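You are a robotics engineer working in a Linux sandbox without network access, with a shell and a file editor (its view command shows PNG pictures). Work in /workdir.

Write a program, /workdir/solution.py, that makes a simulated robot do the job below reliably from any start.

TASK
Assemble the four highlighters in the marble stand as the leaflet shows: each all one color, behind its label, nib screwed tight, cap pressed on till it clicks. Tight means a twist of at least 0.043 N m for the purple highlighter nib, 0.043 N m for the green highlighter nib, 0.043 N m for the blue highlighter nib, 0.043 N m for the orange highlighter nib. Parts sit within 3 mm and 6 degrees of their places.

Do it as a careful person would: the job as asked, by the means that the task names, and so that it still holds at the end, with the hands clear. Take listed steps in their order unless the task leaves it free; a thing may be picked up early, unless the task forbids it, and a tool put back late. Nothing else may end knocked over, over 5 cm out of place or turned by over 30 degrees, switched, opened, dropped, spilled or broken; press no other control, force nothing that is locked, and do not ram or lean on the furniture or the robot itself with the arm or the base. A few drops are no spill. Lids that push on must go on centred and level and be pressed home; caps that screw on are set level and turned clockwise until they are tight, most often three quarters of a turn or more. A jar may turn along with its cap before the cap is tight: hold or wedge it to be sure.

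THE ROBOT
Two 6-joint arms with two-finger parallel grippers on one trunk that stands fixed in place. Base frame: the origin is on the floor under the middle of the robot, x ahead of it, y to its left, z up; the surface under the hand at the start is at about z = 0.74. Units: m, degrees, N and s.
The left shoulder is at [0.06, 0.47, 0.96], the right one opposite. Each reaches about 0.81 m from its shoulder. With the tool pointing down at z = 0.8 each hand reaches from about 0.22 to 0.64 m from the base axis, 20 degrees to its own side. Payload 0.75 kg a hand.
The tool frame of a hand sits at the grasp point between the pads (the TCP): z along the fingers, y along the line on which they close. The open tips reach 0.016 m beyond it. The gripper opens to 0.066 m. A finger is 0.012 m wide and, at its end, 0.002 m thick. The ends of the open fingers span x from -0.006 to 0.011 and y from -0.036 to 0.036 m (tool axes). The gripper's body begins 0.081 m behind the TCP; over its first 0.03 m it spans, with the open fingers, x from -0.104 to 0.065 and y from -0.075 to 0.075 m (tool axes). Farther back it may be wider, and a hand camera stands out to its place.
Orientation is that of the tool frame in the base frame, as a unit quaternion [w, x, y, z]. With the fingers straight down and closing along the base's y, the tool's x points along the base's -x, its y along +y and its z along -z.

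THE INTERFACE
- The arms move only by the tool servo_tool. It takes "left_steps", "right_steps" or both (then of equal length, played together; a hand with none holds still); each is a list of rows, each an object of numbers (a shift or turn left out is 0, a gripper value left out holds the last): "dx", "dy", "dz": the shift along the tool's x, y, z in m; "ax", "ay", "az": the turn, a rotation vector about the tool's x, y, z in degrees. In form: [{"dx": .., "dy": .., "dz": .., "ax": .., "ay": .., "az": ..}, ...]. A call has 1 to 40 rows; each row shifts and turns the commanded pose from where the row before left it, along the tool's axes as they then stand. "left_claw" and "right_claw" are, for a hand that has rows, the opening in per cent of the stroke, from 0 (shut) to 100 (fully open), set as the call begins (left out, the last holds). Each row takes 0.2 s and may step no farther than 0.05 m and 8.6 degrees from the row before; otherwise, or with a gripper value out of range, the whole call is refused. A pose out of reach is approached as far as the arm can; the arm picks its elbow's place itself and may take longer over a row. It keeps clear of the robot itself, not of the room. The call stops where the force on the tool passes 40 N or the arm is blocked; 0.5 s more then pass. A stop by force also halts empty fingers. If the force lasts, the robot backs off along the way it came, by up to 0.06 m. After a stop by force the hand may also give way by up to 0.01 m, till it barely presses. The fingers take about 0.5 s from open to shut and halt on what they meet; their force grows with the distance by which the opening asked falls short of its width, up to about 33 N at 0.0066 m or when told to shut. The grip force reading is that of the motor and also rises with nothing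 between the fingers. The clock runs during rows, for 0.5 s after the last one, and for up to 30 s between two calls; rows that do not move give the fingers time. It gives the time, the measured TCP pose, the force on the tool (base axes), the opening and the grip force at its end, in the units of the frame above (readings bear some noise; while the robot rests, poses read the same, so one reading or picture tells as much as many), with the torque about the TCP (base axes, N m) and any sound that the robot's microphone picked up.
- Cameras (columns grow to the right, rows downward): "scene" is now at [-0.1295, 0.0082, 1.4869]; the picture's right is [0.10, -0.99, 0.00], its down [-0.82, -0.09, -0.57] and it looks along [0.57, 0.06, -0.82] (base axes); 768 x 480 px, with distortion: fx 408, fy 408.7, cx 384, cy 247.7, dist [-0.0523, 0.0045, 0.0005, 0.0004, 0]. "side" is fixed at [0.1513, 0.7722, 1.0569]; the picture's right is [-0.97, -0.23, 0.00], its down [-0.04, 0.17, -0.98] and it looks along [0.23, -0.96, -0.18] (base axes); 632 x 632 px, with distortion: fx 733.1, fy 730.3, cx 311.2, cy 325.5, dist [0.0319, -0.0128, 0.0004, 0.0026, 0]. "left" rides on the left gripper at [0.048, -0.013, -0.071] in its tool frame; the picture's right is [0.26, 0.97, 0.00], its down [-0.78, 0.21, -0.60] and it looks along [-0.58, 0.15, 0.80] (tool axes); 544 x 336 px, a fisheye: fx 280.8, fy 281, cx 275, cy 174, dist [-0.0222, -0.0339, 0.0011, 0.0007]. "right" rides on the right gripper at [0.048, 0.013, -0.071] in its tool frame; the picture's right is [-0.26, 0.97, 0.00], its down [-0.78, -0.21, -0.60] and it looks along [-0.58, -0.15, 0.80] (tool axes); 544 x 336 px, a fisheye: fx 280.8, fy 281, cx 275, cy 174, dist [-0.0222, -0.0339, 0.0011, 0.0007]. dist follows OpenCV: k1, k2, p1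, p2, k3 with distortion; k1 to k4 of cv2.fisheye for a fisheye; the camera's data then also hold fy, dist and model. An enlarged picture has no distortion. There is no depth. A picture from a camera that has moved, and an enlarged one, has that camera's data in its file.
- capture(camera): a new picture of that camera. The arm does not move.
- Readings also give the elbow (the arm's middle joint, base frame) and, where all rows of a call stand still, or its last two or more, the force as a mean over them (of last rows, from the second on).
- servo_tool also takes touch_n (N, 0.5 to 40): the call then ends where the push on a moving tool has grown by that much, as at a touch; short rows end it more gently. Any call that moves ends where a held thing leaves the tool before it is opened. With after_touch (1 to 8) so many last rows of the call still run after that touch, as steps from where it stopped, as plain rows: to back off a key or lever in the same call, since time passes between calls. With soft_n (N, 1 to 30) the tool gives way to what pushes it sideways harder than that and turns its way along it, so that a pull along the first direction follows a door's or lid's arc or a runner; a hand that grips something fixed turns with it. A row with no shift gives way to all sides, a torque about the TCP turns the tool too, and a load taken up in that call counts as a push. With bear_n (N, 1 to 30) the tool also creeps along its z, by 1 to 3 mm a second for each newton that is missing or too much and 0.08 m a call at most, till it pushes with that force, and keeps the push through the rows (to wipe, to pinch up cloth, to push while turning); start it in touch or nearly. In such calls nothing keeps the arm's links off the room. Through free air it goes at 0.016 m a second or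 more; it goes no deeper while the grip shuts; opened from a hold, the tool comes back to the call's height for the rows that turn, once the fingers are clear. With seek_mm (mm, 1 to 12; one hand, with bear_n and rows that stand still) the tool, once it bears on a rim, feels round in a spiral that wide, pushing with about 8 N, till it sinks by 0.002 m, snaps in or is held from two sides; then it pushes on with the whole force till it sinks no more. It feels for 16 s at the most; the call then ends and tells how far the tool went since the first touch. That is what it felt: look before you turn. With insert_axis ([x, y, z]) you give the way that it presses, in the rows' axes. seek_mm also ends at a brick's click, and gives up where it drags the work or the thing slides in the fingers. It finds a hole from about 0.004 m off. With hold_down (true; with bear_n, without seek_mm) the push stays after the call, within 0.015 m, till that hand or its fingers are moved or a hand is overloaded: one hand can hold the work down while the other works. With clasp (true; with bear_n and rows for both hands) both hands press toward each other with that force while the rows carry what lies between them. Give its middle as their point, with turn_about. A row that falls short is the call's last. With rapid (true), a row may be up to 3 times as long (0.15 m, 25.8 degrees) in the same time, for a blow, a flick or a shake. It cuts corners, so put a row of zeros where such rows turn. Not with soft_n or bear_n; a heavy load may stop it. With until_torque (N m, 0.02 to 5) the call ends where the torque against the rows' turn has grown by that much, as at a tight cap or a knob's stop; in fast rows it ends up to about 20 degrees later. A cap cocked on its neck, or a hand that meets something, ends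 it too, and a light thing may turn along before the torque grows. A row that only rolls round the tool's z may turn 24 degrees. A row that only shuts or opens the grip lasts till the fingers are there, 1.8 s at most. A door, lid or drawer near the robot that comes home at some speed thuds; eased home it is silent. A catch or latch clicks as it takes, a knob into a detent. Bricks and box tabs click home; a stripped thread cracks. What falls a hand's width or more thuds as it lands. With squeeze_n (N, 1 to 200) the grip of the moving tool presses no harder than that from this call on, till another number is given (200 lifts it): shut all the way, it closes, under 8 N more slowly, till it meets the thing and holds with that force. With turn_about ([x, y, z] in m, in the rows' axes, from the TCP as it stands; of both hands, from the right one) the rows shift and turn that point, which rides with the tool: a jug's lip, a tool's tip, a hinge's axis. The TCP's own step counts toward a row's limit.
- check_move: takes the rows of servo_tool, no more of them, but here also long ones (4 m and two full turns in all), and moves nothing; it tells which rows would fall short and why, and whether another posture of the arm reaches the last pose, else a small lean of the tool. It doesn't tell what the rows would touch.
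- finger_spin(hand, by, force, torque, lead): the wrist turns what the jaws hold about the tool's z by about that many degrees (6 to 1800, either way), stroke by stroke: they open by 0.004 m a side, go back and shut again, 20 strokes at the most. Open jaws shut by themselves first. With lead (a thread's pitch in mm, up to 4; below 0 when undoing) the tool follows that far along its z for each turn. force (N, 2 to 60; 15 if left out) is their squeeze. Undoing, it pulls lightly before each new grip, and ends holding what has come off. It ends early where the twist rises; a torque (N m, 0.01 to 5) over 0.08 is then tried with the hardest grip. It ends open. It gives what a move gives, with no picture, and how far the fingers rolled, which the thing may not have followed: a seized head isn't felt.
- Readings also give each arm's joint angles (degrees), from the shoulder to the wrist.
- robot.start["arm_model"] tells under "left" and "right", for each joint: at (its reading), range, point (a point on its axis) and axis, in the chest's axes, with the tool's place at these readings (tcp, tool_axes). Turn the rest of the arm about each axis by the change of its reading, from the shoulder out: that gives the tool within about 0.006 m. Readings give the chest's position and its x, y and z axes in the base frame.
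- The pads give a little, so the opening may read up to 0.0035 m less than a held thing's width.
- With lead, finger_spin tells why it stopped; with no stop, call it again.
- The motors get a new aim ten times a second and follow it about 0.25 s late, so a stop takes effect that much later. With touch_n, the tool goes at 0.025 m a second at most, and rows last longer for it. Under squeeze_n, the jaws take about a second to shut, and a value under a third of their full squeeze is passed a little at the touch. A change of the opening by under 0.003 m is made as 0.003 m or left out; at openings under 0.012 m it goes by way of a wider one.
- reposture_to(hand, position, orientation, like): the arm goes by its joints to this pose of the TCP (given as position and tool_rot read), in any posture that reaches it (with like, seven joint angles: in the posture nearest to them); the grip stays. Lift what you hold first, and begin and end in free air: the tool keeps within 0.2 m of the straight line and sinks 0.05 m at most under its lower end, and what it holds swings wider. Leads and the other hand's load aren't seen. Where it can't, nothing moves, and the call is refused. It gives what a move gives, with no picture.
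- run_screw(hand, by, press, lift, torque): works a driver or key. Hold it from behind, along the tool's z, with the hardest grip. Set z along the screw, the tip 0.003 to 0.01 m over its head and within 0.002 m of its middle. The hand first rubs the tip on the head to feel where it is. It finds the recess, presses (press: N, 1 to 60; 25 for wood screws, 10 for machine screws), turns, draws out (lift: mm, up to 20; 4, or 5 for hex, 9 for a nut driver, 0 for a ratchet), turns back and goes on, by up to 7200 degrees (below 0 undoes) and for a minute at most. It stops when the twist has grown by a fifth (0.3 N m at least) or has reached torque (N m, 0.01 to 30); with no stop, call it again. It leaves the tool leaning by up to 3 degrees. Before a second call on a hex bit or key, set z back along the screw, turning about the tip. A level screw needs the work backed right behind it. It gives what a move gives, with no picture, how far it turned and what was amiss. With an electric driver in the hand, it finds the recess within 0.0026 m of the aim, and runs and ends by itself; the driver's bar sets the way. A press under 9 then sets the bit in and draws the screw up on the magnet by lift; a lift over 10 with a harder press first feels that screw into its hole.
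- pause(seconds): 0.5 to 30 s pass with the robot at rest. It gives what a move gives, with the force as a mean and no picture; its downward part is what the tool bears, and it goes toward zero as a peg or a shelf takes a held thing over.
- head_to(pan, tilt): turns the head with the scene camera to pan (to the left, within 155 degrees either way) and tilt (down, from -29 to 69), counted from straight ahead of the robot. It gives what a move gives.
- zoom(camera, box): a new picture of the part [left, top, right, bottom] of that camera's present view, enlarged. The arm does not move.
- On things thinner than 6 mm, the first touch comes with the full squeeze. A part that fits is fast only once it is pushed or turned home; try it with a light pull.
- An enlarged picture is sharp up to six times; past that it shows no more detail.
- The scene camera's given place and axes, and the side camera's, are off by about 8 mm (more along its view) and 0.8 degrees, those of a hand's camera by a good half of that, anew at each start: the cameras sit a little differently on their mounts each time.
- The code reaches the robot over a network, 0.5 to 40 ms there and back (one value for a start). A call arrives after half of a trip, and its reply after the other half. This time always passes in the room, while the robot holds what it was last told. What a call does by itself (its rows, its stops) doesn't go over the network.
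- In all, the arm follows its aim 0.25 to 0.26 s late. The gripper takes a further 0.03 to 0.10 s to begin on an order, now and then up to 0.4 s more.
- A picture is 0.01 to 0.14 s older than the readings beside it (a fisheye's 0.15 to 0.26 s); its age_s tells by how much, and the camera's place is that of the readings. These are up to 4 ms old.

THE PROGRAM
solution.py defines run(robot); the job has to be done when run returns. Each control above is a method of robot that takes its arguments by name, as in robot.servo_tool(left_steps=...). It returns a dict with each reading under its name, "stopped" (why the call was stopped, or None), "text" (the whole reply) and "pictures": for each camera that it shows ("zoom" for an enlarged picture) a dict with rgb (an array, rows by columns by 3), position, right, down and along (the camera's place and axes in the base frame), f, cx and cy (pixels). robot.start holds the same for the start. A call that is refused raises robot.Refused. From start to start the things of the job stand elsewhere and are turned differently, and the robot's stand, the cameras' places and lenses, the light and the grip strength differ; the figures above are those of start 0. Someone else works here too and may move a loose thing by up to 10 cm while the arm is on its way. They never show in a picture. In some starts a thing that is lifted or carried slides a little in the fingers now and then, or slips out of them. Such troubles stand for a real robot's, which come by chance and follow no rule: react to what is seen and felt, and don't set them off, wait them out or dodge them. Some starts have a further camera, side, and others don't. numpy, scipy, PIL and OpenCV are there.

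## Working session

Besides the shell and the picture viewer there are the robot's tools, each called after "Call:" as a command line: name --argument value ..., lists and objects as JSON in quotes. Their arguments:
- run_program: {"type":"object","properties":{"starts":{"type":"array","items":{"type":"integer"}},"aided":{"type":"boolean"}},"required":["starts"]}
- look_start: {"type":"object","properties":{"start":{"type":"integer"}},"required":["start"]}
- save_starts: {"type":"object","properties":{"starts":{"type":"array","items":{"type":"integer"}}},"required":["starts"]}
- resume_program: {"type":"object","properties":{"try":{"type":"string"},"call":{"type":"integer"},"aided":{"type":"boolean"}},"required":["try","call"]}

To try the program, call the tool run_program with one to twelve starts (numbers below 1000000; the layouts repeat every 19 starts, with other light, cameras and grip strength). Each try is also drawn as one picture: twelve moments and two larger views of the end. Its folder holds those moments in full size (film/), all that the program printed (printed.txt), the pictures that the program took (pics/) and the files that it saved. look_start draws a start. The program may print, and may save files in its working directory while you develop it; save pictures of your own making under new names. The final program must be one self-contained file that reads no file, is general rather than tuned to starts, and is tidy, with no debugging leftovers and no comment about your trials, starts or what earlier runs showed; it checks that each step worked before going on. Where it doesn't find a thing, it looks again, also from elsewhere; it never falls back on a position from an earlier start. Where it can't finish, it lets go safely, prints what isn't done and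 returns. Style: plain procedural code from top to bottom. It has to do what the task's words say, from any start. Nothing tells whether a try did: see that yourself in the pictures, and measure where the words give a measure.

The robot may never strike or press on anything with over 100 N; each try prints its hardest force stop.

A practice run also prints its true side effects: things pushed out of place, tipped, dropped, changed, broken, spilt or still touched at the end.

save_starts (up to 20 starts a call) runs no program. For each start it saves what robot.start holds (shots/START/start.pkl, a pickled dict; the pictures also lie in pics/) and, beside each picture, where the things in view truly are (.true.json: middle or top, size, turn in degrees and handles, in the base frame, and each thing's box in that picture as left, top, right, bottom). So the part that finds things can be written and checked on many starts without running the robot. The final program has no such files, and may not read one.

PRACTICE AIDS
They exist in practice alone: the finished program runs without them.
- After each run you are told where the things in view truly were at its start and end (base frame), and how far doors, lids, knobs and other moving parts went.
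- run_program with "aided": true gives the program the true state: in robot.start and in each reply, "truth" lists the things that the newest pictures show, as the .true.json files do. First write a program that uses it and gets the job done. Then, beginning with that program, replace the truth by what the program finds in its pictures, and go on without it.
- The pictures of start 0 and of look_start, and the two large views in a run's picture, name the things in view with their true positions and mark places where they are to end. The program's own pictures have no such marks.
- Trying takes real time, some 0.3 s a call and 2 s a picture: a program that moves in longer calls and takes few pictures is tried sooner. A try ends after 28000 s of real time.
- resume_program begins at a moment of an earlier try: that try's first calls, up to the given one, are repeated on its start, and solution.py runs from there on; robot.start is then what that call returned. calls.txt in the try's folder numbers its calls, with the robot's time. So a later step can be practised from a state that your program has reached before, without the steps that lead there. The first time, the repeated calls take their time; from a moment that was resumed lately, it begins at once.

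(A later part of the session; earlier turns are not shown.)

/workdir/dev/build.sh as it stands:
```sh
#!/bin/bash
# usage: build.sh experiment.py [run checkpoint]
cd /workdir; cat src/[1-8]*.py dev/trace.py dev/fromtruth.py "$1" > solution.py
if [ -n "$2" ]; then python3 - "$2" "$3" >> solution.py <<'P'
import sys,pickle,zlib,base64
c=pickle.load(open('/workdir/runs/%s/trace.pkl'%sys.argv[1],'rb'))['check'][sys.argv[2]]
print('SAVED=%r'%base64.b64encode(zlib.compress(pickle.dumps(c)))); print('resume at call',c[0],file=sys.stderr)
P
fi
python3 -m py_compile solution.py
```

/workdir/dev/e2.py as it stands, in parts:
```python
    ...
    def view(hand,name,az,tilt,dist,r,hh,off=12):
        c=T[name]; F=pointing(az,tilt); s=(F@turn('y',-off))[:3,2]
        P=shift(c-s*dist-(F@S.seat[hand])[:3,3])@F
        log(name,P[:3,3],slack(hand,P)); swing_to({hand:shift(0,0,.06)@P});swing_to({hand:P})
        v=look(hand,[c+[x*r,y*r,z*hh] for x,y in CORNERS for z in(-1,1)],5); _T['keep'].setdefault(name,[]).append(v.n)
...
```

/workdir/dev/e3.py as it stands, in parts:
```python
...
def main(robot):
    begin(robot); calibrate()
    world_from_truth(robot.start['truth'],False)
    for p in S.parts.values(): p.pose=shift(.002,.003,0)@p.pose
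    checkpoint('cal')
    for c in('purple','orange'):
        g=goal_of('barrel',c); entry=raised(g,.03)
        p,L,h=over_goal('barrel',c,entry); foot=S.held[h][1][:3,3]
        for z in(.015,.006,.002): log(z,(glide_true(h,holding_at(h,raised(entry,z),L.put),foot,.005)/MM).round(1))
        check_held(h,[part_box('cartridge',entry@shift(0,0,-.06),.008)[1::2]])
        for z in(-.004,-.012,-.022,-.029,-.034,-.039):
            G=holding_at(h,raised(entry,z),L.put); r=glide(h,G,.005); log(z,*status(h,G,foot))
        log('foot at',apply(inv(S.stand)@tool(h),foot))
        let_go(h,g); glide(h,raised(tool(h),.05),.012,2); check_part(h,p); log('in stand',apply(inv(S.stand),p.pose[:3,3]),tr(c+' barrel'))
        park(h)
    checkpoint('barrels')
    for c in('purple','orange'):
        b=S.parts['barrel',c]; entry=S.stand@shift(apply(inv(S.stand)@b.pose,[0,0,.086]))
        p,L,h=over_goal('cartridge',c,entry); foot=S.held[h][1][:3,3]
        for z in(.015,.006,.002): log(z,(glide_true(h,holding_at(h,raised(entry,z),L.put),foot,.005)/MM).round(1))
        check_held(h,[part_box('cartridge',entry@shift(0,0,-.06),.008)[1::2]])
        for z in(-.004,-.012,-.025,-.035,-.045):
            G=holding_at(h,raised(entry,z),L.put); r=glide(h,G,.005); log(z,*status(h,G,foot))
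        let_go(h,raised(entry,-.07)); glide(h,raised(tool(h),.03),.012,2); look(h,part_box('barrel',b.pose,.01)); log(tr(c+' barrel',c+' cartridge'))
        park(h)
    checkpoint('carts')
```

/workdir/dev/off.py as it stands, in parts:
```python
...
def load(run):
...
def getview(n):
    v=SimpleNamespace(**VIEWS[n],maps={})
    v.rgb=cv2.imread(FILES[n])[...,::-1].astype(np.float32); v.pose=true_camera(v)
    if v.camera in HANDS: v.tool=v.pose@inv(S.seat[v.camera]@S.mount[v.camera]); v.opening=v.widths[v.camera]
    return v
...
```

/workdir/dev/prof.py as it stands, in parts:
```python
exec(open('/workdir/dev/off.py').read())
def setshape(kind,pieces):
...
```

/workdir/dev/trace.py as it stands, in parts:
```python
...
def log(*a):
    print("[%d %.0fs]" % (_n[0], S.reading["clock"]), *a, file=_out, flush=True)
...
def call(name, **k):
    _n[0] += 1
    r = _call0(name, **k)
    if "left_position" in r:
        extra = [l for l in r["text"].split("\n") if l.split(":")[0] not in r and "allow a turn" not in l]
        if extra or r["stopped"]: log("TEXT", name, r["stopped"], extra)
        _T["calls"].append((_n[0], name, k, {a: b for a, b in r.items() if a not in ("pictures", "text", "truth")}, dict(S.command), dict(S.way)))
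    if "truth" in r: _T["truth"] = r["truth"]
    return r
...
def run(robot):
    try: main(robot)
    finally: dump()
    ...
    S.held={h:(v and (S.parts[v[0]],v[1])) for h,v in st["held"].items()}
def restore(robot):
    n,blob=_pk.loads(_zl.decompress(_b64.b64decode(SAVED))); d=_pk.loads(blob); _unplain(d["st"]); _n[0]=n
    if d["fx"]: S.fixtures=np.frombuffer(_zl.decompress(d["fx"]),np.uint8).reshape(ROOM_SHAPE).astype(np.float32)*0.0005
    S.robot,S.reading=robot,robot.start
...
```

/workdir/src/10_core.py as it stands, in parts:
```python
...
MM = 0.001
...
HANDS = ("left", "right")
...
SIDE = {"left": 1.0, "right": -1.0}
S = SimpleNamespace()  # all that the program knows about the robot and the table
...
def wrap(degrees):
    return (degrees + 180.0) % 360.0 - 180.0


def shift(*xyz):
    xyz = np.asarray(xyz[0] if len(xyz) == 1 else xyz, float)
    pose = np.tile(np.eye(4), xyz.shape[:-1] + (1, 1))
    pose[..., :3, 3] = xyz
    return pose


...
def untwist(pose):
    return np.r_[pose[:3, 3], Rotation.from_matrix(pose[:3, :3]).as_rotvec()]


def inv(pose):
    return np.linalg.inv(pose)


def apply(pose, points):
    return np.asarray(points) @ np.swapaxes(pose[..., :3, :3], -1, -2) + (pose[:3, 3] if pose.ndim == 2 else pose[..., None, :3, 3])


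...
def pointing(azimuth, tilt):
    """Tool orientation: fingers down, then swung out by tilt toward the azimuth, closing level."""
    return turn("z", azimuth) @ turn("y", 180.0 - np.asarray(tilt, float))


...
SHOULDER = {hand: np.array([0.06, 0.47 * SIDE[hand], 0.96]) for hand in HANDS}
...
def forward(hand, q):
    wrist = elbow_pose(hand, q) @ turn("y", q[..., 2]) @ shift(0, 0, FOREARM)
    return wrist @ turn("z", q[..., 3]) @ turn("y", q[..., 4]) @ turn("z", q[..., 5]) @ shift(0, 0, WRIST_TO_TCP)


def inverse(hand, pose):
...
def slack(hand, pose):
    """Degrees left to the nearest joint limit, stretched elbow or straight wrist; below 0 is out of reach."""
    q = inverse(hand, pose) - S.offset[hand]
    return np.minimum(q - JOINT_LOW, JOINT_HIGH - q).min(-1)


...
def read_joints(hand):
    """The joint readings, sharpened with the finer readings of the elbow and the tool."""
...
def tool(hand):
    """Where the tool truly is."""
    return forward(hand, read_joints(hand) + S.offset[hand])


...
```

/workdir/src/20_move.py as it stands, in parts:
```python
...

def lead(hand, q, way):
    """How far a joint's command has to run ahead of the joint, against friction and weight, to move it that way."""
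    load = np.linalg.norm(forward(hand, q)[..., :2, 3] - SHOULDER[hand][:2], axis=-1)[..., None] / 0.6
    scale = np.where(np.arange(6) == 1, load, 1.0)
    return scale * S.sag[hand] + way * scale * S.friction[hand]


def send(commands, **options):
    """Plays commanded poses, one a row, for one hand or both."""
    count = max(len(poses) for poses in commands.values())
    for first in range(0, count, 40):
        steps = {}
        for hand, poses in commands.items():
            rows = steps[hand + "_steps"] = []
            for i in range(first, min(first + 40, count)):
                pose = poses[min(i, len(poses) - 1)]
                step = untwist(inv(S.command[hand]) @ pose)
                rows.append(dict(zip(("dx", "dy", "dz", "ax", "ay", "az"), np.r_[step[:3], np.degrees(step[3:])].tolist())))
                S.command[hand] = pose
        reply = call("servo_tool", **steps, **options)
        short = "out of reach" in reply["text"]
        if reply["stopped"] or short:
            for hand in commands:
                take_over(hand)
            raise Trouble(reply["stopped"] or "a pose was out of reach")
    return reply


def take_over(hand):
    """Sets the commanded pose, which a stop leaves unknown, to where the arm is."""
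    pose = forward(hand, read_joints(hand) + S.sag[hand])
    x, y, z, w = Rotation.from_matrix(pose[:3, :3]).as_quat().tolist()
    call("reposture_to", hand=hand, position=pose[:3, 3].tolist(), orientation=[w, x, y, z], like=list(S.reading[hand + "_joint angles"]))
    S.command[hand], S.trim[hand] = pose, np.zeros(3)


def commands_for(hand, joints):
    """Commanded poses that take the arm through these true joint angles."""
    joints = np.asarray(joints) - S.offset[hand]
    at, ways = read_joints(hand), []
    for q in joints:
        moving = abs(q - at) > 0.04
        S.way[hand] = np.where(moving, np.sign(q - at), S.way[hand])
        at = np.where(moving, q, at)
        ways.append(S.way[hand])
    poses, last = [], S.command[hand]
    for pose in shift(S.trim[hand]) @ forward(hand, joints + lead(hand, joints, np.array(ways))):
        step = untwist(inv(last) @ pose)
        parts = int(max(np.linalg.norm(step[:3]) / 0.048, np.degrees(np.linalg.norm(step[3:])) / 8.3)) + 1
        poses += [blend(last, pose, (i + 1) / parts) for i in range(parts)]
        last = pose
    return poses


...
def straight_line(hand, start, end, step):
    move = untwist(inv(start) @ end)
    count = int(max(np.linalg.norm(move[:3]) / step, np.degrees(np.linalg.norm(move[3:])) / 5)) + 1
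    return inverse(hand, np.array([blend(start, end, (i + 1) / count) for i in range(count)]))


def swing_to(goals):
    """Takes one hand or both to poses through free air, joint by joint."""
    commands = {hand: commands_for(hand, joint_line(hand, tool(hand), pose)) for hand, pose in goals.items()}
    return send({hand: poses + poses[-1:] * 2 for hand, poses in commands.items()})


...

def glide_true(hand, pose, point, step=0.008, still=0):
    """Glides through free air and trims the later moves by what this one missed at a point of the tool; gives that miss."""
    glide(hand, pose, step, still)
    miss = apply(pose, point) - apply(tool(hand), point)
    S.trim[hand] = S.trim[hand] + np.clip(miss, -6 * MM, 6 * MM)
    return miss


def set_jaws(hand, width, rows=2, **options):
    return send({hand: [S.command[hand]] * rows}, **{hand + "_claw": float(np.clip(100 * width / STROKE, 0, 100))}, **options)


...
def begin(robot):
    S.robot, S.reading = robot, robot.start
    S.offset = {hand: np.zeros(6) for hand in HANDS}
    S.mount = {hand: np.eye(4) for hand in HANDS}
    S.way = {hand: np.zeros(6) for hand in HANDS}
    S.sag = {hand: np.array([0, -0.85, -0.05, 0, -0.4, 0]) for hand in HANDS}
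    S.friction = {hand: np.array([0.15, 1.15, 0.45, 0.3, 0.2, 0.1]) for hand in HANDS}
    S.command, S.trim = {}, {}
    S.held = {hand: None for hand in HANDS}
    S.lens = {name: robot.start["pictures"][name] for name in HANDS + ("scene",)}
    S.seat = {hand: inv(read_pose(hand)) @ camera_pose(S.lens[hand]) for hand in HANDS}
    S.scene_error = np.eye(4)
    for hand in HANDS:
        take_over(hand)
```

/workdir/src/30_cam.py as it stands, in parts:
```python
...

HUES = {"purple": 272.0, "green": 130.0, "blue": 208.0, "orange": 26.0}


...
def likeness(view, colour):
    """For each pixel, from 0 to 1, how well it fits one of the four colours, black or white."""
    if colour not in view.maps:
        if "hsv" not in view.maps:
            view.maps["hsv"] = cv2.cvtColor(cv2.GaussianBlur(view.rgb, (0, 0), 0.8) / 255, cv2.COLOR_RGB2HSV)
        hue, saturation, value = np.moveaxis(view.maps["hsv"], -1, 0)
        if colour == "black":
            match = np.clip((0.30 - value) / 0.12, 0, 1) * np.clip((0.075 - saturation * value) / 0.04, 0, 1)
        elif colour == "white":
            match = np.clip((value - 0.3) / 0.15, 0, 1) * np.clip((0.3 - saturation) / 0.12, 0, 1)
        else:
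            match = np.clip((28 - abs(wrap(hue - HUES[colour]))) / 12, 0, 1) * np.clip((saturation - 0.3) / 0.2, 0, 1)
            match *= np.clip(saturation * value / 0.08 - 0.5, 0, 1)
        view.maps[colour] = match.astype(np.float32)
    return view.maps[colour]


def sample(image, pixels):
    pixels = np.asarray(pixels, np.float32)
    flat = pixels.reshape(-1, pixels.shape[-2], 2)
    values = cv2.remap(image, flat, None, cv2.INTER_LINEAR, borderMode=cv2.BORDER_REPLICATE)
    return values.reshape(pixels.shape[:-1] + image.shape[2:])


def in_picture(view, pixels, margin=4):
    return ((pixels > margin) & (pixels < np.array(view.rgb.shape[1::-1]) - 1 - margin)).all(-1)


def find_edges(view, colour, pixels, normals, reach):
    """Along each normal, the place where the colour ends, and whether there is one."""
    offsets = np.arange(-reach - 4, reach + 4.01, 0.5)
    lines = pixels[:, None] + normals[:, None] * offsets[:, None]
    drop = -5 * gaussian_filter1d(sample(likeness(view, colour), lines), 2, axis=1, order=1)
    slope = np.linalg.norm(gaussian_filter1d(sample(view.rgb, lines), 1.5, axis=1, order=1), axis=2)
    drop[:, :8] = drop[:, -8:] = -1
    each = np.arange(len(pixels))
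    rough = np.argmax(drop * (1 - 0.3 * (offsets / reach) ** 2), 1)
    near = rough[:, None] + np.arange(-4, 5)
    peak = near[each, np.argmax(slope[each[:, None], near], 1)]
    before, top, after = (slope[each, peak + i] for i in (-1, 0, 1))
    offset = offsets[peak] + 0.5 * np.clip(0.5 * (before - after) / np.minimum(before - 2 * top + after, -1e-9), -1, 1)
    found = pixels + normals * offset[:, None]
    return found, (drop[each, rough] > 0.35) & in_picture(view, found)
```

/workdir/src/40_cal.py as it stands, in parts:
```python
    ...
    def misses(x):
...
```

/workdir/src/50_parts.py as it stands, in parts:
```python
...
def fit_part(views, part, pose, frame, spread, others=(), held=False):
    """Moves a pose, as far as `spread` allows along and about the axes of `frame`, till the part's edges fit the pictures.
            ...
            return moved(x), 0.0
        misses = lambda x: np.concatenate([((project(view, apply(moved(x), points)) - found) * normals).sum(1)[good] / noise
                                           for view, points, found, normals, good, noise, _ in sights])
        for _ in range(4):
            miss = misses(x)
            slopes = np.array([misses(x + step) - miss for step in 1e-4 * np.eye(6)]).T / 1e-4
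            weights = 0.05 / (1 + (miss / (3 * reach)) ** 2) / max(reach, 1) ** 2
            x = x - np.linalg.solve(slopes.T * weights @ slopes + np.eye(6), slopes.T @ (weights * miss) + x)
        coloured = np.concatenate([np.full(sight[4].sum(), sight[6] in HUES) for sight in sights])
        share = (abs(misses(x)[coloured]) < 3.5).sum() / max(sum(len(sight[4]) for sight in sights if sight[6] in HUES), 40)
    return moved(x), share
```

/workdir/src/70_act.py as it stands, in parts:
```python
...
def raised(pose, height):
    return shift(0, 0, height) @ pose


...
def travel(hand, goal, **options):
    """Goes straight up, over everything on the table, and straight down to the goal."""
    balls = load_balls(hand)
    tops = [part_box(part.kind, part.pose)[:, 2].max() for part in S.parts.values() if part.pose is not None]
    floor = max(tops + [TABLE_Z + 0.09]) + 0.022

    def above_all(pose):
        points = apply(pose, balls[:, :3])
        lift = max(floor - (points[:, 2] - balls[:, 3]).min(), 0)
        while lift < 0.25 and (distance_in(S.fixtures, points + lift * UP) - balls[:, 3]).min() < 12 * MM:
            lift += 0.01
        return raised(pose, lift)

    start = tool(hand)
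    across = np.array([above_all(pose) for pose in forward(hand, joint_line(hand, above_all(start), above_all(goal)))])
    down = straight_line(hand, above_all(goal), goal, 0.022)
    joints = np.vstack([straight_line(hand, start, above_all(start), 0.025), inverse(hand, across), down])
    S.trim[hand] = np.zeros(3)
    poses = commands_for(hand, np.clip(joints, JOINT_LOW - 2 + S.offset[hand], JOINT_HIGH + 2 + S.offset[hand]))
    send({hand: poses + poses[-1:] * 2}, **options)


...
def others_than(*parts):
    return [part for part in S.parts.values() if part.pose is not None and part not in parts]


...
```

```bash
cd /workdir; python3 - <<'E'
s=open('src/30_cam.py').read()
a=s.index('def find_edges')
s=s[:a]+'''def find_edges(view, colour, pixels, normals, reach):
    """Along each normal, the sharp edge where the colour ends, and whether there is one."""
    offsets = np.arange(-reach - 5, reach + 5.01, 0.5)
    lines = pixels[:, None] + normals[:, None] * offsets[:, None]
    match = gaussian_filter1d(sample(likeness(view, colour), lines), 2, axis=1)
    slope = np.linalg.norm(gaussian_filter1d(sample(view.rgb, lines), 1.5, axis=1, order=1), axis=2)
    before, top, after = slope[:, 9:-11], slope[:, 10:-10], slope[:, 11:-9]
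    drop = match[:, 4:-16] - match[:, 16:-4]
    score = drop * np.sqrt(top) * ((top >= before) & (top > after)) * (1 - 0.3 * (offsets[10:-10] / reach) ** 2)
    best = np.arange(len(pixels)), score.argmax(1)
    between = 0.25 * (before - after)[best] / np.minimum(before - 2 * top + after, -1e-9)[best]
    found = pixels + normals * (offsets[10:-10][best[1]] + np.clip(between, -0.5, 0.5))[:, None]
    return found, (score[best] > 0) & (drop[best] > 0.25) & in_picture(view, found)
'''
s=s.replace('''np.clip((saturation - 0.3) / 0.2, 0, 1)''','''np.clip((saturation - PALEST[colour]) / 0.2, 0, 1)''')
s=s.replace('''HUES = {"purple": 272.0, "green": 130.0, "blue": 208.0, "orange": 26.0}
''','''HUES = {"purple": 270.0, "green": 130.0, "blue": 208.0, "orange": 26.0}
PALEST = {"purple": 0.15, "green": 0.32, "blue": 0.28, "orange": 0.32}
''').replace('np.clip((28 - abs(wrap(hue - HUES[colour]))) / 12, 0, 1)','np.clip((30 - abs(wrap(hue - HUES[colour]))) / 12, 0, 1)')
open('src/30_cam.py','w').write(s)
exec(open('/workdir/dev/off.py').read())
src=open('src/50_parts.py').read().replace("        coloured = np","        print(reach,[(len(s[4]),s[4].sum()) for s in sights],(x*spread).round(4),np.percentile(misses(x),[10,30,50,70,90]).round(1))\n        coloured = np")
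exec(src)
load('011_start0'); v=getview(51); p=S.parts['barrel','purple']
print(fit_part([v],p,p.pose,np.eye(4),(4,4,.7,1,1,10),others_than(p))[1])
E
```

```text
4 [(99, np.int64(99)), (22, np.int64(22))] [ 0.0003  0.0001 -0.0001  0.0023  0.0019  0.0317] [-2.7 -1.4  0.   1.   4.4]
3 [(98, np.int64(98)), (22, np.int64(22))] [ 0.0003  0.0001 -0.0001  0.0038  0.0018  0.0255] [-2.3 -1.1 -0.   0.6  4.1]
2 [(99, np.int64(99)), (22, np.int64(22))] [ 0.0003  0.     -0.0001  0.0052  0.0018  0.0221] [-2.2 -1.   0.1  0.6  4.3]
1.2 [(99, np.int64(99)), (22, np.int64(22))] [ 0.0003 -0.0001 -0.0001  0.0016  0.      0.0114] [-1.8 -0.6  0.   0.4  4.2]
0.6 [(99, np.int64(96)), (22, np.int64(22))] [ 0.0002 -0.     -0.     -0.0017 -0.0013  0.0093] [-1.4 -0.4 -0.   0.4  1.3]
0.4 [(99, np.int64(94)), (22, np.int64(22))] [ 0.0002  0.0001  0.     -0.0011 -0.0012  0.011 ] [-1.8 -0.3 -0.   0.2  0.8]
0.9504132231404959
```

```bash
cd /workdir; python3 - <<'E'
s=open('dev/e3.py').read()
a=s.index('    begin(robot)');b=s.index("    for c in('purple','orange'):")
s=s[:a]+'    restore(robot)\n'+s[b:]
open('dev/e3.py','w').write(s)
E
dev/build.sh dev/e3.py 011_start0 cal; tail -3 runs/011_start0/calls.txt; cat > dev/last.sh <<'E'
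#!/bin/bash
d=$(ls -dt /workdir/runs/*/ | head -1); echo $d; cut -c1-${1:-220} $d/log.txt | sed 's/np.float64//g'
E
chmod +x dev/last.sh
```

```text
49 76.8 s servo_tool
50 83.2 s servo_tool
51 83.2 s zoomresume at call 49
```

Call:
resume_program --try "011_start0" --call 49 --aided true

```text
start 0: the program ran to its end; ended at 207 s after 94 calls; force stops 0; side effects: none; picture: runs/012_start0/film.png
truly, at the start (base frame, m): marble desk stand middle [0.507, -0.034, 0.758], turned -101.0 degrees; purple highlighter barrel middle [0.335, -0.151, 0.783], turned 5.0 degrees; purple ink cartridge middle [0.384, 0.018, 0.782], turned -90.0 degrees; green highlighter barrel middle [0.506, 0.211, 0.783], turned -115.0 degrees; green ink cartridge middle [0.384, -0.066, 0.782], turned -90.0 degrees; blue highlighter barrel middle [0.524, 0.107, 0.783], turned 180.0 degrees; blue ink cartridge middle [0.385, 0.06, 0.782], turned -90.0 degrees; orange highlighter barrel middle [0.346, 0.162, 0.783], turned -140.0 degrees; orange ink cartridge middle [0.384, -0.024, 0.782], turned -90.0 degrees; purple highlighter nib middle [0.457, -0.187, 0.761], turned -85.0 degrees; purple barrel cap middle [0.581, -0.304, 0.764], turned -99.0 degrees; green highlighter nib middle [0.407, -0.22, 0.749], turned -67.0 degrees; green barrel cap middle [0.302, -0.271, 0.764], turned -105.0 degrees; blue highlighter nib middle [0.397, -0.135, 0.761], turned -108.0 degrees; blue barrel cap middle [0.404, -0.304, 0.764], turned -53.0 degrees; orange highlighter nib middle [0.461, -0.257, 0.761], turned -91.0 degrees
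truly, at the end (base frame, m): marble desk stand middle [0.508, -0.034, 0.758], turned -101.0 degrees; purple highlighter barrel middle [0.535, 0.04, 0.791], turned 79.0 degrees; purple ink cartridge middle [0.572, 0.016, 0.745], turned 1.0 degrees; green highlighter barrel middle [0.506, 0.211, 0.783], turned -115.0 degrees; green ink cartridge middle [0.385, -0.066, 0.782], turned -90.0 degrees; blue highlighter barrel middle [0.524, 0.107, 0.783], turned 180.0 degrees; blue ink cartridge middle [0.384, 0.06, 0.782], turned -90.0 degrees; orange highlighter barrel middle [0.506, -0.113, 0.791], turned -101.0 degrees; orange ink cartridge middle [0.507, -0.113, 0.811], turned -117.0 degrees; purple highlighter nib middle [0.457, -0.187, 0.761], turned -85.0 degrees; purple barrel cap middle [0.581, -0.304, 0.764], turned -99.0 degrees; green highlighter nib middle [0.407, -0.22, 0.749], turned -67.0 degrees; green barrel cap middle [0.302, -0.271, 0.764], turned -105.0 degrees; blue highlighter nib middle [0.397, -0.135, 0.761], turned -108.0 degrees; blue barrel cap middle [0.404, -0.304, 0.764], turned -53.0 degrees; orange highlighter nib middle [0.461, -0.257, 0.761], turned -91.0 degrees
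```

```bash
/workdir/dev/last.sh
```

```text
/workdir/runs/012_start0/
[49 77s] {'hand': 'left', 'tilt': (37.5), 'take': (270.0), 'pose': 0, 'put': (90.0), 'final': True, 'merit': (1.1420406893419872)}
[51 82s] check barrel purple 0.94 [ 0.3  0.1 -0. ] 0.1
[52 83s]   take miss [ 0.6 -4.1 10.5]
[53 84s]   take miss [ 2.6 -3.5 10.9]
[54 85s]   take miss [-2.8  3.6 -7.1]
[55 86s]   gripped 0.0213 33.1 [-9.7  2.6 -4.3]
[58 92s] held barrel 0.58 [ 5.6 -0.5  7.4] [ 1.  -1.5 -0.8] width 0.0213
[59 93s] 0.015 [2.8 0.8 8.7]
[60 94s] 0.006 [-0.1 -1.8 -0.7]
[61 95s] 0.002 [ 0.2 -0.2  3.7]
[62 95s] held barrel 0.94 [ 9.2 -0.5 13.2] [ 0.2  1.5 -0.6] width 0.0213
[63 96s] -0.004 miss [ 0.8 -0.4  6.2] rot [-0.6 -1.1  0.4] F [10.6, -13.2, -2.9]
[64 96s] -0.012 miss [ 0.2  0.3 -1.4] rot [-0.4 -0.8  0.4] F [6.3, -9.1, -1.1]
[65 97s] -0.022 miss [0.9 0.7 0.8] rot [-0.6 -0.9  0.4] F [1.8, -2.1, 2.6]
[66 98s] -0.029 miss [ 0.   1.  -0.8] rot [-0.6 -0.6  0.5] F [0.7, -1.2, 7.4]
[67 99s] -0.034 miss [-0.5  1.3 -5.9] rot [-0.4 -0.4  0.3] F [-0.6, -1.0, 1.2]
[68 100s] -0.039 miss [ -2.4   2.3 -10.7] rot [-0.2  0.1  0.4] F [-2.4, 1.2, 15.4]
[68 100s] foot at [-0.0764  0.0187 -0.0215]
[71 103s] check barrel purple 0.82 [1.7 0.1 0.7] 0.2
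[72 103s] in stand [-0.0784  0.0166 -0.0293] [('purple highlighter barrel', [0.536, 0.04, 0.791], 79.0, 0), ('purple barrel cap', [0.581, -0.304, 0.764], -99.0, 0)]
[73 108s] {'hand': 'right', 'tilt': (52.5), 'take': (180.0), 'pose': 0, 'put': (180.0), 'final': True, 'merit': (0.9272158386187745)}
[75 115s] check barrel orange 0.86 [-1.  -0.7 -0.3] 0.1
[76 116s]   take miss [ 2.6  3.2 10.6]
[77 117s]   take miss [ 1.  -0.5  6.6]
[78 118s]   take miss [ 1.7 -1.9  1.3]
[79 119s]   gripped 0.021 33.0 [0.8 2.3 0.6]
[82 126s] held barrel 0.93 [-0.3  1.2  8.3] [ 0.6 -0.1 -0.6] width 0.021
[83 127s] 0.015 [1.7 3.2 8. ]
[84 128s] 0.006 [ 1.7 -0.4  2.2]
[85 128s] 0.002 [2.4 0.9 2.9]
[86 128s] held barrel 0.98 [-0.3  1.2  8.4] [0.  0.2 0. ] width 0.021
[87 129s] -0.004 miss [1.1 1.  1.2] rot [ 1.1 -1.4  0.3] F [-8.6, -3.8, 2.6]
[88 130s] -0.012 miss [0.9 0.7 0. ] rot [ 1.1 -1.7  0.4] F [-4.7, -2.9, 3.8]
[89 131s] -0.022 miss [ 0.4 -0.1 -1.1] rot [ 0.9 -1.5  0.1] F [-7.6, -4.1, 6.4]
[90 132s] -0.029 miss [ 0.2  0.2 -3. ] rot [ 0.8 -1.4 -0. ] F [-3.9, -5.2, 5.3]
[91 133s] -0.034 miss [-0.4 -0.5 -6.8] rot [ 0.4 -1.2  0.2] F [-8.5, -8.2, 11.1]
[92 134s] -0.039 miss [ -1.5  -1.2 -11.3] rot [ 0.3 -0.9  0. ] F [-14.5, -12.5, 17.4]
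[92 134s] foot at [ 0.0764  0.0163 -0.0277]
[95 138s] check barrel orange 0.99 [1.  0.4 1.8] 0.1
[96 138s] in stand [ 0.0774  0.0159 -0.0282] [('orange highlighter barrel', [0.507, -0.113, 0.791], -101.0, 0)]
[97 143s] CHECKPOINT barrels 97
[97 143s] {'hand': 'left', 'tilt': (30.0), 'take': (82.5), 'pose': 0, 'put': (60.0), 'final': True, 'merit': (1.2680489020384969)}
[99 149s] check cartridge purple 0.6 [-1.8 -0.3  0.5] 0.4
[100 149s]   take miss [ 2.6 -0.4  6.9]
[101 150s]   take miss [ 1.  -2.5  3.6]
[102 151s]   take miss [ 0.2 -0.9  2.8]
[103 152s]   gripped 0.0078 33.0 [ 1.9 -0.2  2.5]
[106 157s] held cartridge 0.6 [ 0.  -0.7  9.6] [-0.2  1.1  0.1] width 0.0081
[107 158s] 0.015 [ 2.3 -1.8 13.3]
[108 159s] 0.006 [ 0.3 -1.   1.8]
[109 160s] 0.002 [-2.2  1.3 -6.7]
[110 160s] held cartridge 0.55 [-0.1 -0.7  9.7] [-0. -0.  0.] width 0.0081
[111 161s] -0.004 miss [-1.   1.6 -4.4] rot [0.  0.1 0.2] F [6.2, -6.0, 2.0]
[112 162s] -0.012 miss [-4.3  4.7 -9.8] rot [0.4 1.2 0.4] F [0.8, -1.6, 13.2]
[113 164s] -0.025 miss [ -8.8   9.5 -21.9] rot [2.1 2.1 0.1] F [6.9, -6.6, 20.4]
[114 166s] -0.035 miss [-12.6  11.4 -30.9] rot [2.6 3.1 0.2] F [2.9, -4.4, 22.1]
[115 168s] -0.045 miss [-13.9  14.  -40.1] rot [ 3.4  3.5 -0.1] F [-3.1, 1.8, 22.7]
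[119 171s] [('purple highlighter barrel', [0.535, 0.04, 0.791], 79.0, 0), ('purple ink cartridge', [0.572, 0.016, 0.745], 1.0, 90), ('purple barrel cap', [0.581, -0.304, 0.764], -99.0, 0)]
[120 175s] {'hand': 'right', 'tilt': (15.0), 'take': (172.5), 'pose': 0, 'put': (142.5), 'final': True, 'merit': (1.3638212979268045)}
[122 180s] check cartridge orange 0.67 [-1.  -1.2  0.1] 0.3
[123 181s]   take miss [0.9 2.5 6.4]
[124 182s]   take miss [2.4 1.5 3.8]
[125 183s]   take miss [-0.2 -0.8 -3.5]
[126 184s]   gripped 0.0078 32.8 [-2.1 -1.1 -3.8]
[129 189s] held cartridge 0.87 [ 4.1  1.1 10. ] [ 0.6 -2.1 -0.1] width 0.0078
[130 190s] 0.015 [1.2 0.5 8.2]
[131 190s] 0.006 [-0.2  1.7 -2. ]
[132 191s] 0.002 [-1.6 -2.  -6.2]
[133 191s] held cartridge 0.85 [ 4.4  1.1 10.9] [-0.1  0.2  0. ] width 0.0078
[134 193s] -0.004 miss [-1.5 -2.6 -5.1] rot [-0.8  0.6  0.1] F [10.2, 8.4, 9.4]
[135 194s] -0.012 miss [ -6.1  -4.3 -12.7] rot [-1.3  1.7  0.1] F [1.5, 2.8, 19.8]
[136 196s] -0.025 miss [ -8.4  -9.5 -24.3] rot [-2.7  2.5  0.2] F [1.8, 1.5, 21.2]
[137 198s] -0.035 miss [-13.2 -10.9 -32.5] rot [-3.   3.8  0.1] F [2.4, 2.4, 23.9]
[138 200s] -0.045 miss [0.8 1.7 9.2] rot [ 0.4 -0.2  0. ] F [0.3, -0.2, 2.1]
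[142 203s] [('orange highlighter barrel', [0.506, -0.113, 0.791], -101.0, 0), ('orange ink cartridge', [0.507, -0.113, 0.811], -117.0, 0)]
[143 207s] CHECKPOINT carts 143
[143 207s] real time 138
```

```bash
cd /workdir; cat dev/plot.py | head -30; python3 - <<'E'
exec(open('/workdir/dev/off.py').read())
for run in('011_start0','012_start0'):
  load(run); prev={}
  for n,name,k,r,c,w in TR['calls']:
    S.reading=r
    for h in HANDS:
        if h+'_steps' in k:
            q=read_joints(h); qc=inverse(h,c[h]); P=forward(h,q); L=np.hypot(*(P[:2,3]-SHOULDER[h][:2]))
            if h in prev and ((run[:3]=='011' and n%4<2 and n>20) or n in(50,52,53,54,55,57,59,60,61,74,76,77,78,81,83,84,85,98,100,101,102,105,107,108,109,121,123,124,125,128,130,131,132)): print(n,h[0],len(k[h+'_steps']),'L%.2f'%L,q.round()[1:3],'dq',(q-prev[h]).round(1),'way',w[h].astype(int),'c-a',(qc-q).round(2))
            prev[h]=q
E
```

```text
import numpy as np,cv2
COL=[(0,0,255),(0,160,0),(255,0,0),(0,160,220),(200,0,200),(160,160,0),(0,0,0),(120,120,120)]
def plot(series,w=900,h=380,title='',ylim=None):
    im=np.full((h,w,3),255,np.uint8)
    X=np.concatenate([s[0] for s in series]);Y=np.concatenate([s[1] for s in series])
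    x0,x1=X.min(),X.max();y0,y1=ylim or (Y.min(),Y.max())
    f=lambda x,y:np.stack([50+(np.asarray(x)-x0)/(x1-x0+1e-12)*(w-60),h-20-(np.asarray(y)-y0)/(y1-y0+1e-12)*(h-40)],-1).astype(np.int32)
    st=10**np.floor(np.log10((y1-y0)/2+1e-12));st=st/2 if (y1-y0)/st<5 else (st*2 if (y1-y0)/st>12 else st)
    for y in np.arange(np.ceil(y0/st)*st,y1,st):
        a=f([x0,x1],[y,y]);cv2.line(im,tuple(a[0].tolist()),tuple(a[1].tolist()),(220,220,220));cv2.putText(im,'%.3g'%y,(2,int(a[0,1])+4),0,.4,(0,0,0))
    for x in np.linspace(x0,x1,7): cv2.putText(im,'%.4g'%x,(int(f(x,y0)[0])-15,h-4),0,.4,(0,0,0))
    for i,s in enumerate(series):
        p=f(s[0],s[1]);cv2.polylines(im,[p],False,COL[i%8],1,cv2.LINE_AA)
        for q in p: cv2.circle(im,tuple(q.tolist()),2,COL[i%8],-1)
        if len(s)>2: cv2.putText(im,s[2],(200+70*i,14),0,.45,COL[i%8])
    cv2.putText(im,title,(55,14),0,.45,(0,0,0));return im
24 l 8 L0.61 [47. 58.] dq [ -5.4  16.8 -21.7   9.   17.5 -36.4] way [-1  1 -1  1  1 -1] c-a [-0.28 -0.38 -0.72  0.64  0.39 -0.44]
28 l 21 L0.24 [-21. 120.] dq [ 57.7 -43.9  16.  -59.9  50.   97.2] way [ 1 -1  1 -1  1  1] c-a [ 0.61 -1.52 -0.03 -0.22  0.52  0.77]
29 r 15 L0.56 [45. 42.] dq [ 34.8  65.7 -77.9  -0.8   9.8  -1. ] way [ 1  1 -1 -1  1 -1] c-a [ 0.23 -1.02  0.07 -0.04 -0.01 -0.05]
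33 r 8 L0.51 [15. 94.] dq [-12.4 -23.6  24.7  26.1 -14.8 -41.7] way [-1 -1  1  1 -1 -1] c-a [-0.33 -2.1  -0.3   0.49 -0.15 -0.57]
37 r 8 L0.53 [29. 91.] dq [-19.6  -9.2  20.6  39.7   2.7 -20.6] way [-1 -1  1  1  1 -1] c-a [-0.22 -2.5   0.05  0.53  0.3  -0.23]
41 r 9 L0.58 [39. 70.] dq [ -1.4  23.4 -42.5 -23.9  33.6  -6. ] way [-1  1 -1 -1  1 -1] c-a [-0.15 -0.35 -1.02 -0.06  0.52  0.02]
45 r 16 L0.48 [ 19. 109.] dq [ 13.   -2.9   6.4  -9.6  13.2 104.1] way [ 1 -1  1 -1  1  1] c-a [ 0.18 -2.1   0.01 -0.28  0.08  0.12]
49 r 21 L0.24 [-21. 120.] dq [ -67.5  -68.4   59.5   48.6    1.5 -141.9] way [-1 -1  1  1  1 -1] c-a [-0.24 -1.14  0.14  0.22  0.22 -0.27]
50 l 24 L0.67 [52. 56.] dq [-54.   72.9 -64.2 -23.6 -41.7  33.9] way [-1  1  1 -1 -1  1] c-a [-0.26 -0.25 -0.48  0.43 -0.08 -0.64]
52 l 1 L0.67 [52. 56.] dq [-0.1  0.4  0.8 -0.  -1.4  0.1] way [-1  1  1  1 -1 -1] c-a [-0.3  -0.11 -0.45  0.6  -0.36 -0.76]
53 l 3 L0.67 [56. 56.] dq [-0.2  3.7 -0.7 -0.8 -1.8  0.8] way [-1  1  1 -1 -1  1] c-a [-0.24 -0.36 -0.84 -0.13 -0.75 -0.2 ]
54 l 1 L0.68 [56. 54.] dq [ 0.  -0.  -2.   0.8  0.2 -1. ] way [ 1 -1  1 -1 -1  1] c-a [ 0.12 -1.74 -1.34 -0.21  0.25 -0.06]
55 l 3 L0.68 [56. 53.] dq [ 0.   0.  -0.4 -0.2  0.2  0.1] way [ 1 -1  1 -1 -1  1] c-a [ 0.09 -1.75 -0.97 -0.03  0.05 -0.16]
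57 l 21 L0.64 [45. 65.] dq [ 12.9 -10.2  15.3  51.5   1.7 -88.7] way [ 1  1  1  1 -1 -1] c-a [ 0.12 -0.53  0.54  0.75 -0.6  -0.63]
59 l 2 L0.64 [48. 61.] dq [ 0.2  2.8 -3.3 -1.2  1.8  1.6] way [ 1  1 -1 -1  1  1] c-a [ 0.23 -0.5  -0.38  0.15 -0.04 -0.02]
60 l 1 L0.64 [48. 61.] dq [ 0.3  0.  -0.1  0.1 -0.   0.3] way [ 1 -1  1  1 -1 -1] c-a [ 0.19 -2.4   0.1   0.55 -0.59 -0.25]
61 l 1 L0.64 [49. 61.] dq [-0.2  0.9 -0.   0.5 -0.8 -0.3] way [-1  1  1  1 -1 -1] c-a [-0.08 -0.25 -0.09  0.29 -0.1  -0.36]
76 r 1 L0.68 [54. 62.] dq [ 0.  -0.   1.  -1.4 -1.1  1.3] way [ 1 -1  1 -1 -1  1] c-a [ 0.15 -2.6  -0.6  -0.36 -0.05  0.19]
77 r 3 L0.69 [58. 59.] dq [-0.   4.3 -2.4 -2.5 -0.8  2.9] way [ 1  1 -1 -1 -1  1] c-a [ 0.   -0.41 -0.96 -0.58 -0.41  0.39]
78 r 1 L0.69 [58. 59.] dq [ 0.   0.  -0.  -0.1 -0.4 -0.1] way [ 1 -1  1 -1 -1  1] c-a [-0.13 -3.14 -0.09 -0.24 -0.05  0.17]
81 r 27 L0.56 [36. 92.] dq [ -47.5  -18.8   32.5  122.1   10.7 -172.3] way [-1  1  1  1 -1 -1] c-a [-0.07 -0.69  0.34  0.3  -0.23  0.25]
83 r 2 L0.56 [37. 92.] dq [-0.3  1.9 -0.3  1.1  0.3 -1.2] way [-1  1 -1  1  1 -1] c-a [-0.06 -0.3  -0.77  0.55  0.1  -0.22]
84 r 1 L0.57 [38. 91.] dq [ 0.3  0.8 -0.6  0.3  0.   0. ] way [ 1  1 -1  1  1 -1] c-a [ 0.23 -0.28 -0.98  0.3  -0.1  -0.09]
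85 r 1 L0.57 [39. 91.] dq [-0.1  0.5 -0.  -0.2 -0.  -0. ] way [-1  1  1  1 -1 -1] c-a [-0.15 -0.37 -0.39  0.43 -0.35 -0.15]
98 l 22 L0.55 [37. 82.] dq [-55.4  57.8 -37.8  33.2 -33.  -75.1] way [-1  1  1  1 -1 -1] c-a [-0.06 -0.35  0.23  0.51 -0.48 -0.31]
100 l 1 L0.55 [38. 82.] dq [-0.3  1.1 -0.3  0.6  0.1 -3. ] way [-1  1 -1  1  1 -1] c-a [ 0.04 -0.19 -1.07  0.03  0.5   0.19]
101 l 2 L0.55 [40. 82.] dq [ 0.3  1.9 -0.   0.3 -1.1 -0.5] way [ 1  1  1  1 -1 -1] c-a [ 0.25 -0.39 -0.16  0.53 -0.33 -0.39]
102 l 1 L0.55 [41. 81.] dq [-0.   0.8 -0.7  0.1  0.1 -0.1] way [-1  1  1  1 -1 -1] c-a [-0.04 -0.63 -0.32  0.29 -0.16 -0.13]
105 l 16 L0.64 [42. 57.] dq [ 21.    3.  -20.5 -29.9  -1.2  71.6] way [ 1  1 -1 -1 -1  1] c-a [ 0.24 -0.54 -0.38 -0.02 -0.45 -0.1 ]
107 l 2 L0.64 [41. 61.] dq [ 0.2 -0.2  4.4 -0.1 -4.7  0.2] way [ 1 -1  1  1 -1 -1] c-a [ 0.14 -3.23  0.25  0.42 -0.55 -0.41]
108 l 1 L0.64 [41. 61.] dq [ 0.1 -0.1 -0.2 -0.  -0.2 -0.1] way [ 1 -1  1  1 -1 -1] c-a [ 0.09 -2.27 -0.57  0.45 -0.25 -0.32]
109 l 1 L0.64 [41. 61.] dq [-0.   0.  -0.7  0.1  0.  -0. ] way [-1 -1  1  1 -1 -1] c-a [-0.24 -1.93 -0.11  0.44 -0.43 -0.39]
121 r 21 L0.54 [38. 76.] dq [ 43.9  59.9 -44.4   9.7 -28.  -35.2] way [ 1  1  1  1 -1 -1] c-a [ 0.18 -0.09 -0.62  0.21  0.2  -0.1 ]
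123 r 2 L0.54 [38. 77.] dq [ 0.7  0.   1.3 -2.4 -2.3  7.7] way [ 1 -1  1 -1 -1  1] c-a [ 0.2  -2.3   0.06 -0.2  -0.45  0.62]
124 r 2 L0.54 [40. 77.] dq [ 0.1  2.   0.1  0.5 -1.5  0.3] way [ 1  1  1  1 -1  1] c-a [ 0.22 -0.42 -0.2   0.03 -0.55  0.18]
125 r 1 L0.55 [40. 77.] dq [-0.   0.1 -0.6 -0.2 -0.1 -0.2] way [ 1 -1  1 -1 -1 -1] c-a [ 0.12 -1.94 -0.58 -0.37 -0.18  0.08]
128 r 13 L0.57 [37. 61.] dq [-13.7  -1.5 -12.2  -5.5  12.   23.5] way [-1  1 -1 -1  1  1] c-a [-0.   -0.56 -0.48 -0.18 -0.3   0.28]
130 r 2 L0.57 [40. 59.] dq [-0.2  2.7 -2.5  1.   1.6 -0.4] way [-1  1 -1  1  1 -1] c-a [-0.07 -0.28 -0.99  0.03  0.33  0.18]
131 r 1 L0.57 [40. 58.] dq [ 0.1  0.1 -0.4 -0.7  0.3  0.2] way [ 1 -1  1 -1 -1  1] c-a [ 0.05 -2.12  0.1   0.16 -0.64  0.09]
132 r 2 L0.58 [40. 59.] dq [ 0.  -0.   0.1  0.4 -0.8  0.2] way [-1 -1  1  1 -1  1] c-a [-0.11 -1.7   0.45  0.32 -0.69  0.05]
```

```bash
cd /workdir; python3 - <<'E'
s=open('src/20_move.py').read()
a=s.index('def lead'); b=s.index('def send')
s=s[:a]+'''# Weight and friction hold each joint back from its command: by about LAG degrees, while it turns
# down (first row) or up (second row) in angle, plus LAG_PER_REACH for each metre that the arm is stretched out.
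LAG = np.array([[-0.15, -0.5, -0.6, -0.1, -0.35, -0.1], [0.15, -0.4, 0.05, 0.3, 0.05, 0.1]])
LAG_PER_REACH = np.array([[0, -3.2, 0, 0, 0, 0], [0, 0, 0, 0, 0, 0]])


def usual_lag(hand, q):
    return LAG + LAG_PER_REACH * np.linalg.norm(forward(hand, q)[:2, 3] - SHOULDER[hand][:2])


'''+s[b:]
a=s.index('def commands_for'); b=s.index('    poses, last = []')
s=s[:a]+'''def commands_for(hand, joints, trust=0.0):
    """Commanded poses that take the arm through these true joint angles; trust is how much of the present lag to keep."""
    at, aims = read_joints(hand), []
    lag = inverse(hand, S.command[hand]) - at
    for q in np.asarray(joints) - S.offset[hand]:
        back, ahead = usual_lag(hand, q)
        lag = np.where(q - at > 0.02, ahead + trust * np.maximum(lag - ahead, 0), np.where(q - at < -0.02, back + trust * np.minimum(lag - back, 0), lag))
        at = np.where(abs(q - at) > 0.02, q, at)
        aims.append(q + lag)
'''+s[b:]
s=s.replace("for pose in shift(S.trim[hand]) @ forward(hand, joints + lead(hand, joints, np.array(ways))):","for pose in forward(hand, np.array(aims)):")
s=s.replace("pose = forward(hand, read_joints(hand) + S.sag[hand])","pose = forward(hand, read_joints(hand) + usual_lag(hand, read_joints(hand)).mean(0))")
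s=s.replace("S.command[hand], S.trim[hand] = pose, np.zeros(3)","S.command[hand] = pose").replace("S.command, S.trim = {}, {}","S.command = {}")
s='\n'.join(l for l in s.split('\n') if not l.startswith(('    S.way =','    S.sag =','    S.friction =')))
a=s.index('def glide_true'); b=s.index('def set_jaws')
s=s[:a]+s[b:]
open('src/20_move.py','w').write(s)
s=open('src/70_act.py').read().replace("    S.trim[hand] = np.zeros(3)\n","");open('src/70_act.py','w').write(s)
s=open('dev/trace.py').read().replace("dict(S.way)","0");open('dev/trace.py','w').write(s)
E
cat > dev/e4.py <<'E'
def step_joints(hand,goal,point,wr):
    q=read_joints(hand)+S.offset[hand]
    T=forward(hand,q+np.vstack([np.zeros(6),0.01*np.eye(6)]))
    m=np.c_[(apply(T,[point])[:,0]-apply(goal,point))/.0002,(T-goal)[:,:3,:3].reshape(7,9)/np.radians(wr)]
    return q-np.linalg.lstsq(np.r_[(m[1:]-m[0]).T/.01,np.eye(6)/0.5],np.r_[m[0],np.zeros(6)],rcond=None)[0]
def main(robot):
    restore(robot); rng=np.random.default_rng(0); pt=np.array([.03,0,.04]); res=[]
    for i in range(15):
        while 1:
            d,az,t=rng.uniform([.5,-40,15],[.7,40,55]); G={h:shift(SHOULDER[h][0]+d*np.cos(.4),SHOULDER[h][1]-SIDE[h]*d*np.sin(.4),.93)@pointing(SIDE[h]*(az-23),t) for h in HANDS}
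            if G['left'][0,3]<.62 and min(slack('left',G['left']),slack('left',raised(G['left'],.08)))>4: break
        mode=i%3
        swing_to({h:raised(G[h],.08) for h in HANDS})
        send({h:(lambda p:p+p[-1:]*2)(commands_for(h,straight_line(h,tool(h),raised(G[h],.03),.02))) for h in HANDS})
        E={h:[apply(raised(G[h],.03),pt)-apply(tool(h),pt)] for h in HANDS}
        for z in(.02,.014,.010,.007,.004,.002,0,-.004):
            c={}
            for h in HANDS:
                g=raised(G[h],z); g=raised(g,min(0,apply(tool(h),pt)[2]-apply(g,pt)[2]-.001))
                q=inverse(h,g) if mode==0 else step_joints(h,g,pt,1.5)
                p=commands_for(h,[q],1.0)
                c[h]=p+p[-1:]*(1 if mode<2 else 0)
            send(c)
            for h in HANDS: E[h].append(apply(raised(G[h],z),pt)-apply(tool(h),pt))
        for h in HANDS:
            e=np.array(E[h])/MM; log(mode,h[0],'d%.2f az%.0f t%.0f'%(d,az,t),'lat',np.hypot(e[:,0],e[:,1]).round(1),'z',e[:,2].round(1),'rot',np.degrees(np.linalg.norm(untwist(inv(G[h])@tool(h))[3:])).round(1))
E
dev/build.sh dev/e4.py 011_start0 cal
```

```text
resume at call 49
```

Call:
resume_program --try "011_start0" --call 49

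```text
start 0: the program ran to its end; ended at 241 s after 150 calls; force stops 0; side effects: none; picture: runs/013_start0/film.png
truly, at the start (base frame, m): marble desk stand middle [0.507, -0.034, 0.758], turned -101.0 degrees; purple highlighter barrel middle [0.335, -0.151, 0.783], turned 5.0 degrees; purple ink cartridge middle [0.384, 0.018, 0.782], turned -90.0 degrees; green highlighter barrel middle [0.506, 0.211, 0.783], turned -115.0 degrees; green ink cartridge middle [0.384, -0.066, 0.782], turned -90.0 degrees; blue highlighter barrel middle [0.524, 0.107, 0.783], turned 180.0 degrees; blue ink cartridge middle [0.385, 0.06, 0.782], turned -90.0 degrees; orange highlighter barrel middle [0.346, 0.162, 0.783], turned -140.0 degrees; orange ink cartridge middle [0.384, -0.024, 0.782], turned -90.0 degrees; purple highlighter nib middle [0.457, -0.187, 0.761], turned -85.0 degrees; purple barrel cap middle [0.581, -0.304, 0.764], turned -99.0 degrees; green highlighter nib middle [0.407, -0.22, 0.749], turned -67.0 degrees; green barrel cap middle [0.302, -0.271, 0.764], turned -105.0 degrees; blue highlighter nib middle [0.397, -0.135, 0.761], turned -108.0 degrees; blue barrel cap middle [0.404, -0.304, 0.764], turned -53.0 degrees; orange highlighter nib middle [0.461, -0.257, 0.761], turned -91.0 degrees
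truly, at the end (base frame, m): marble desk stand middle [0.507, -0.034, 0.758], turned -101.0 degrees; purple highlighter barrel middle [0.335, -0.151, 0.783], turned 5.0 degrees; purple ink cartridge middle [0.384, 0.018, 0.782], turned -90.0 degrees; green highlighter barrel middle [0.506, 0.211, 0.783], turned -115.0 degrees; green ink cartridge middle [0.384, -0.066, 0.782], turned -90.0 degrees; blue highlighter barrel middle [0.524, 0.107, 0.783], turned 180.0 degrees; blue ink cartridge middle [0.385, 0.06, 0.782], turned -90.0 degrees; orange highlighter barrel middle [0.346, 0.162, 0.783], turned -140.0 degrees; orange ink cartridge middle [0.384, -0.024, 0.782], turned -90.0 degrees; purple highlighter nib middle [0.457, -0.187, 0.761], turned -85.0 degrees; purple barrel cap middle [0.581, -0.304, 0.764], turned -99.0 degrees; green highlighter nib middle [0.407, -0.22, 0.749], turned -67.0 degrees; green barrel cap middle [0.302, -0.271, 0.764], turned -105.0 degrees; blue highlighter nib middle [0.397, -0.135, 0.761], turned -108.0 degrees; blue barrel cap middle [0.404, -0.304, 0.764], turned -53.0 degrees; orange highlighter nib middle [0.461, -0.257, 0.761], turned -91.0 degrees
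```

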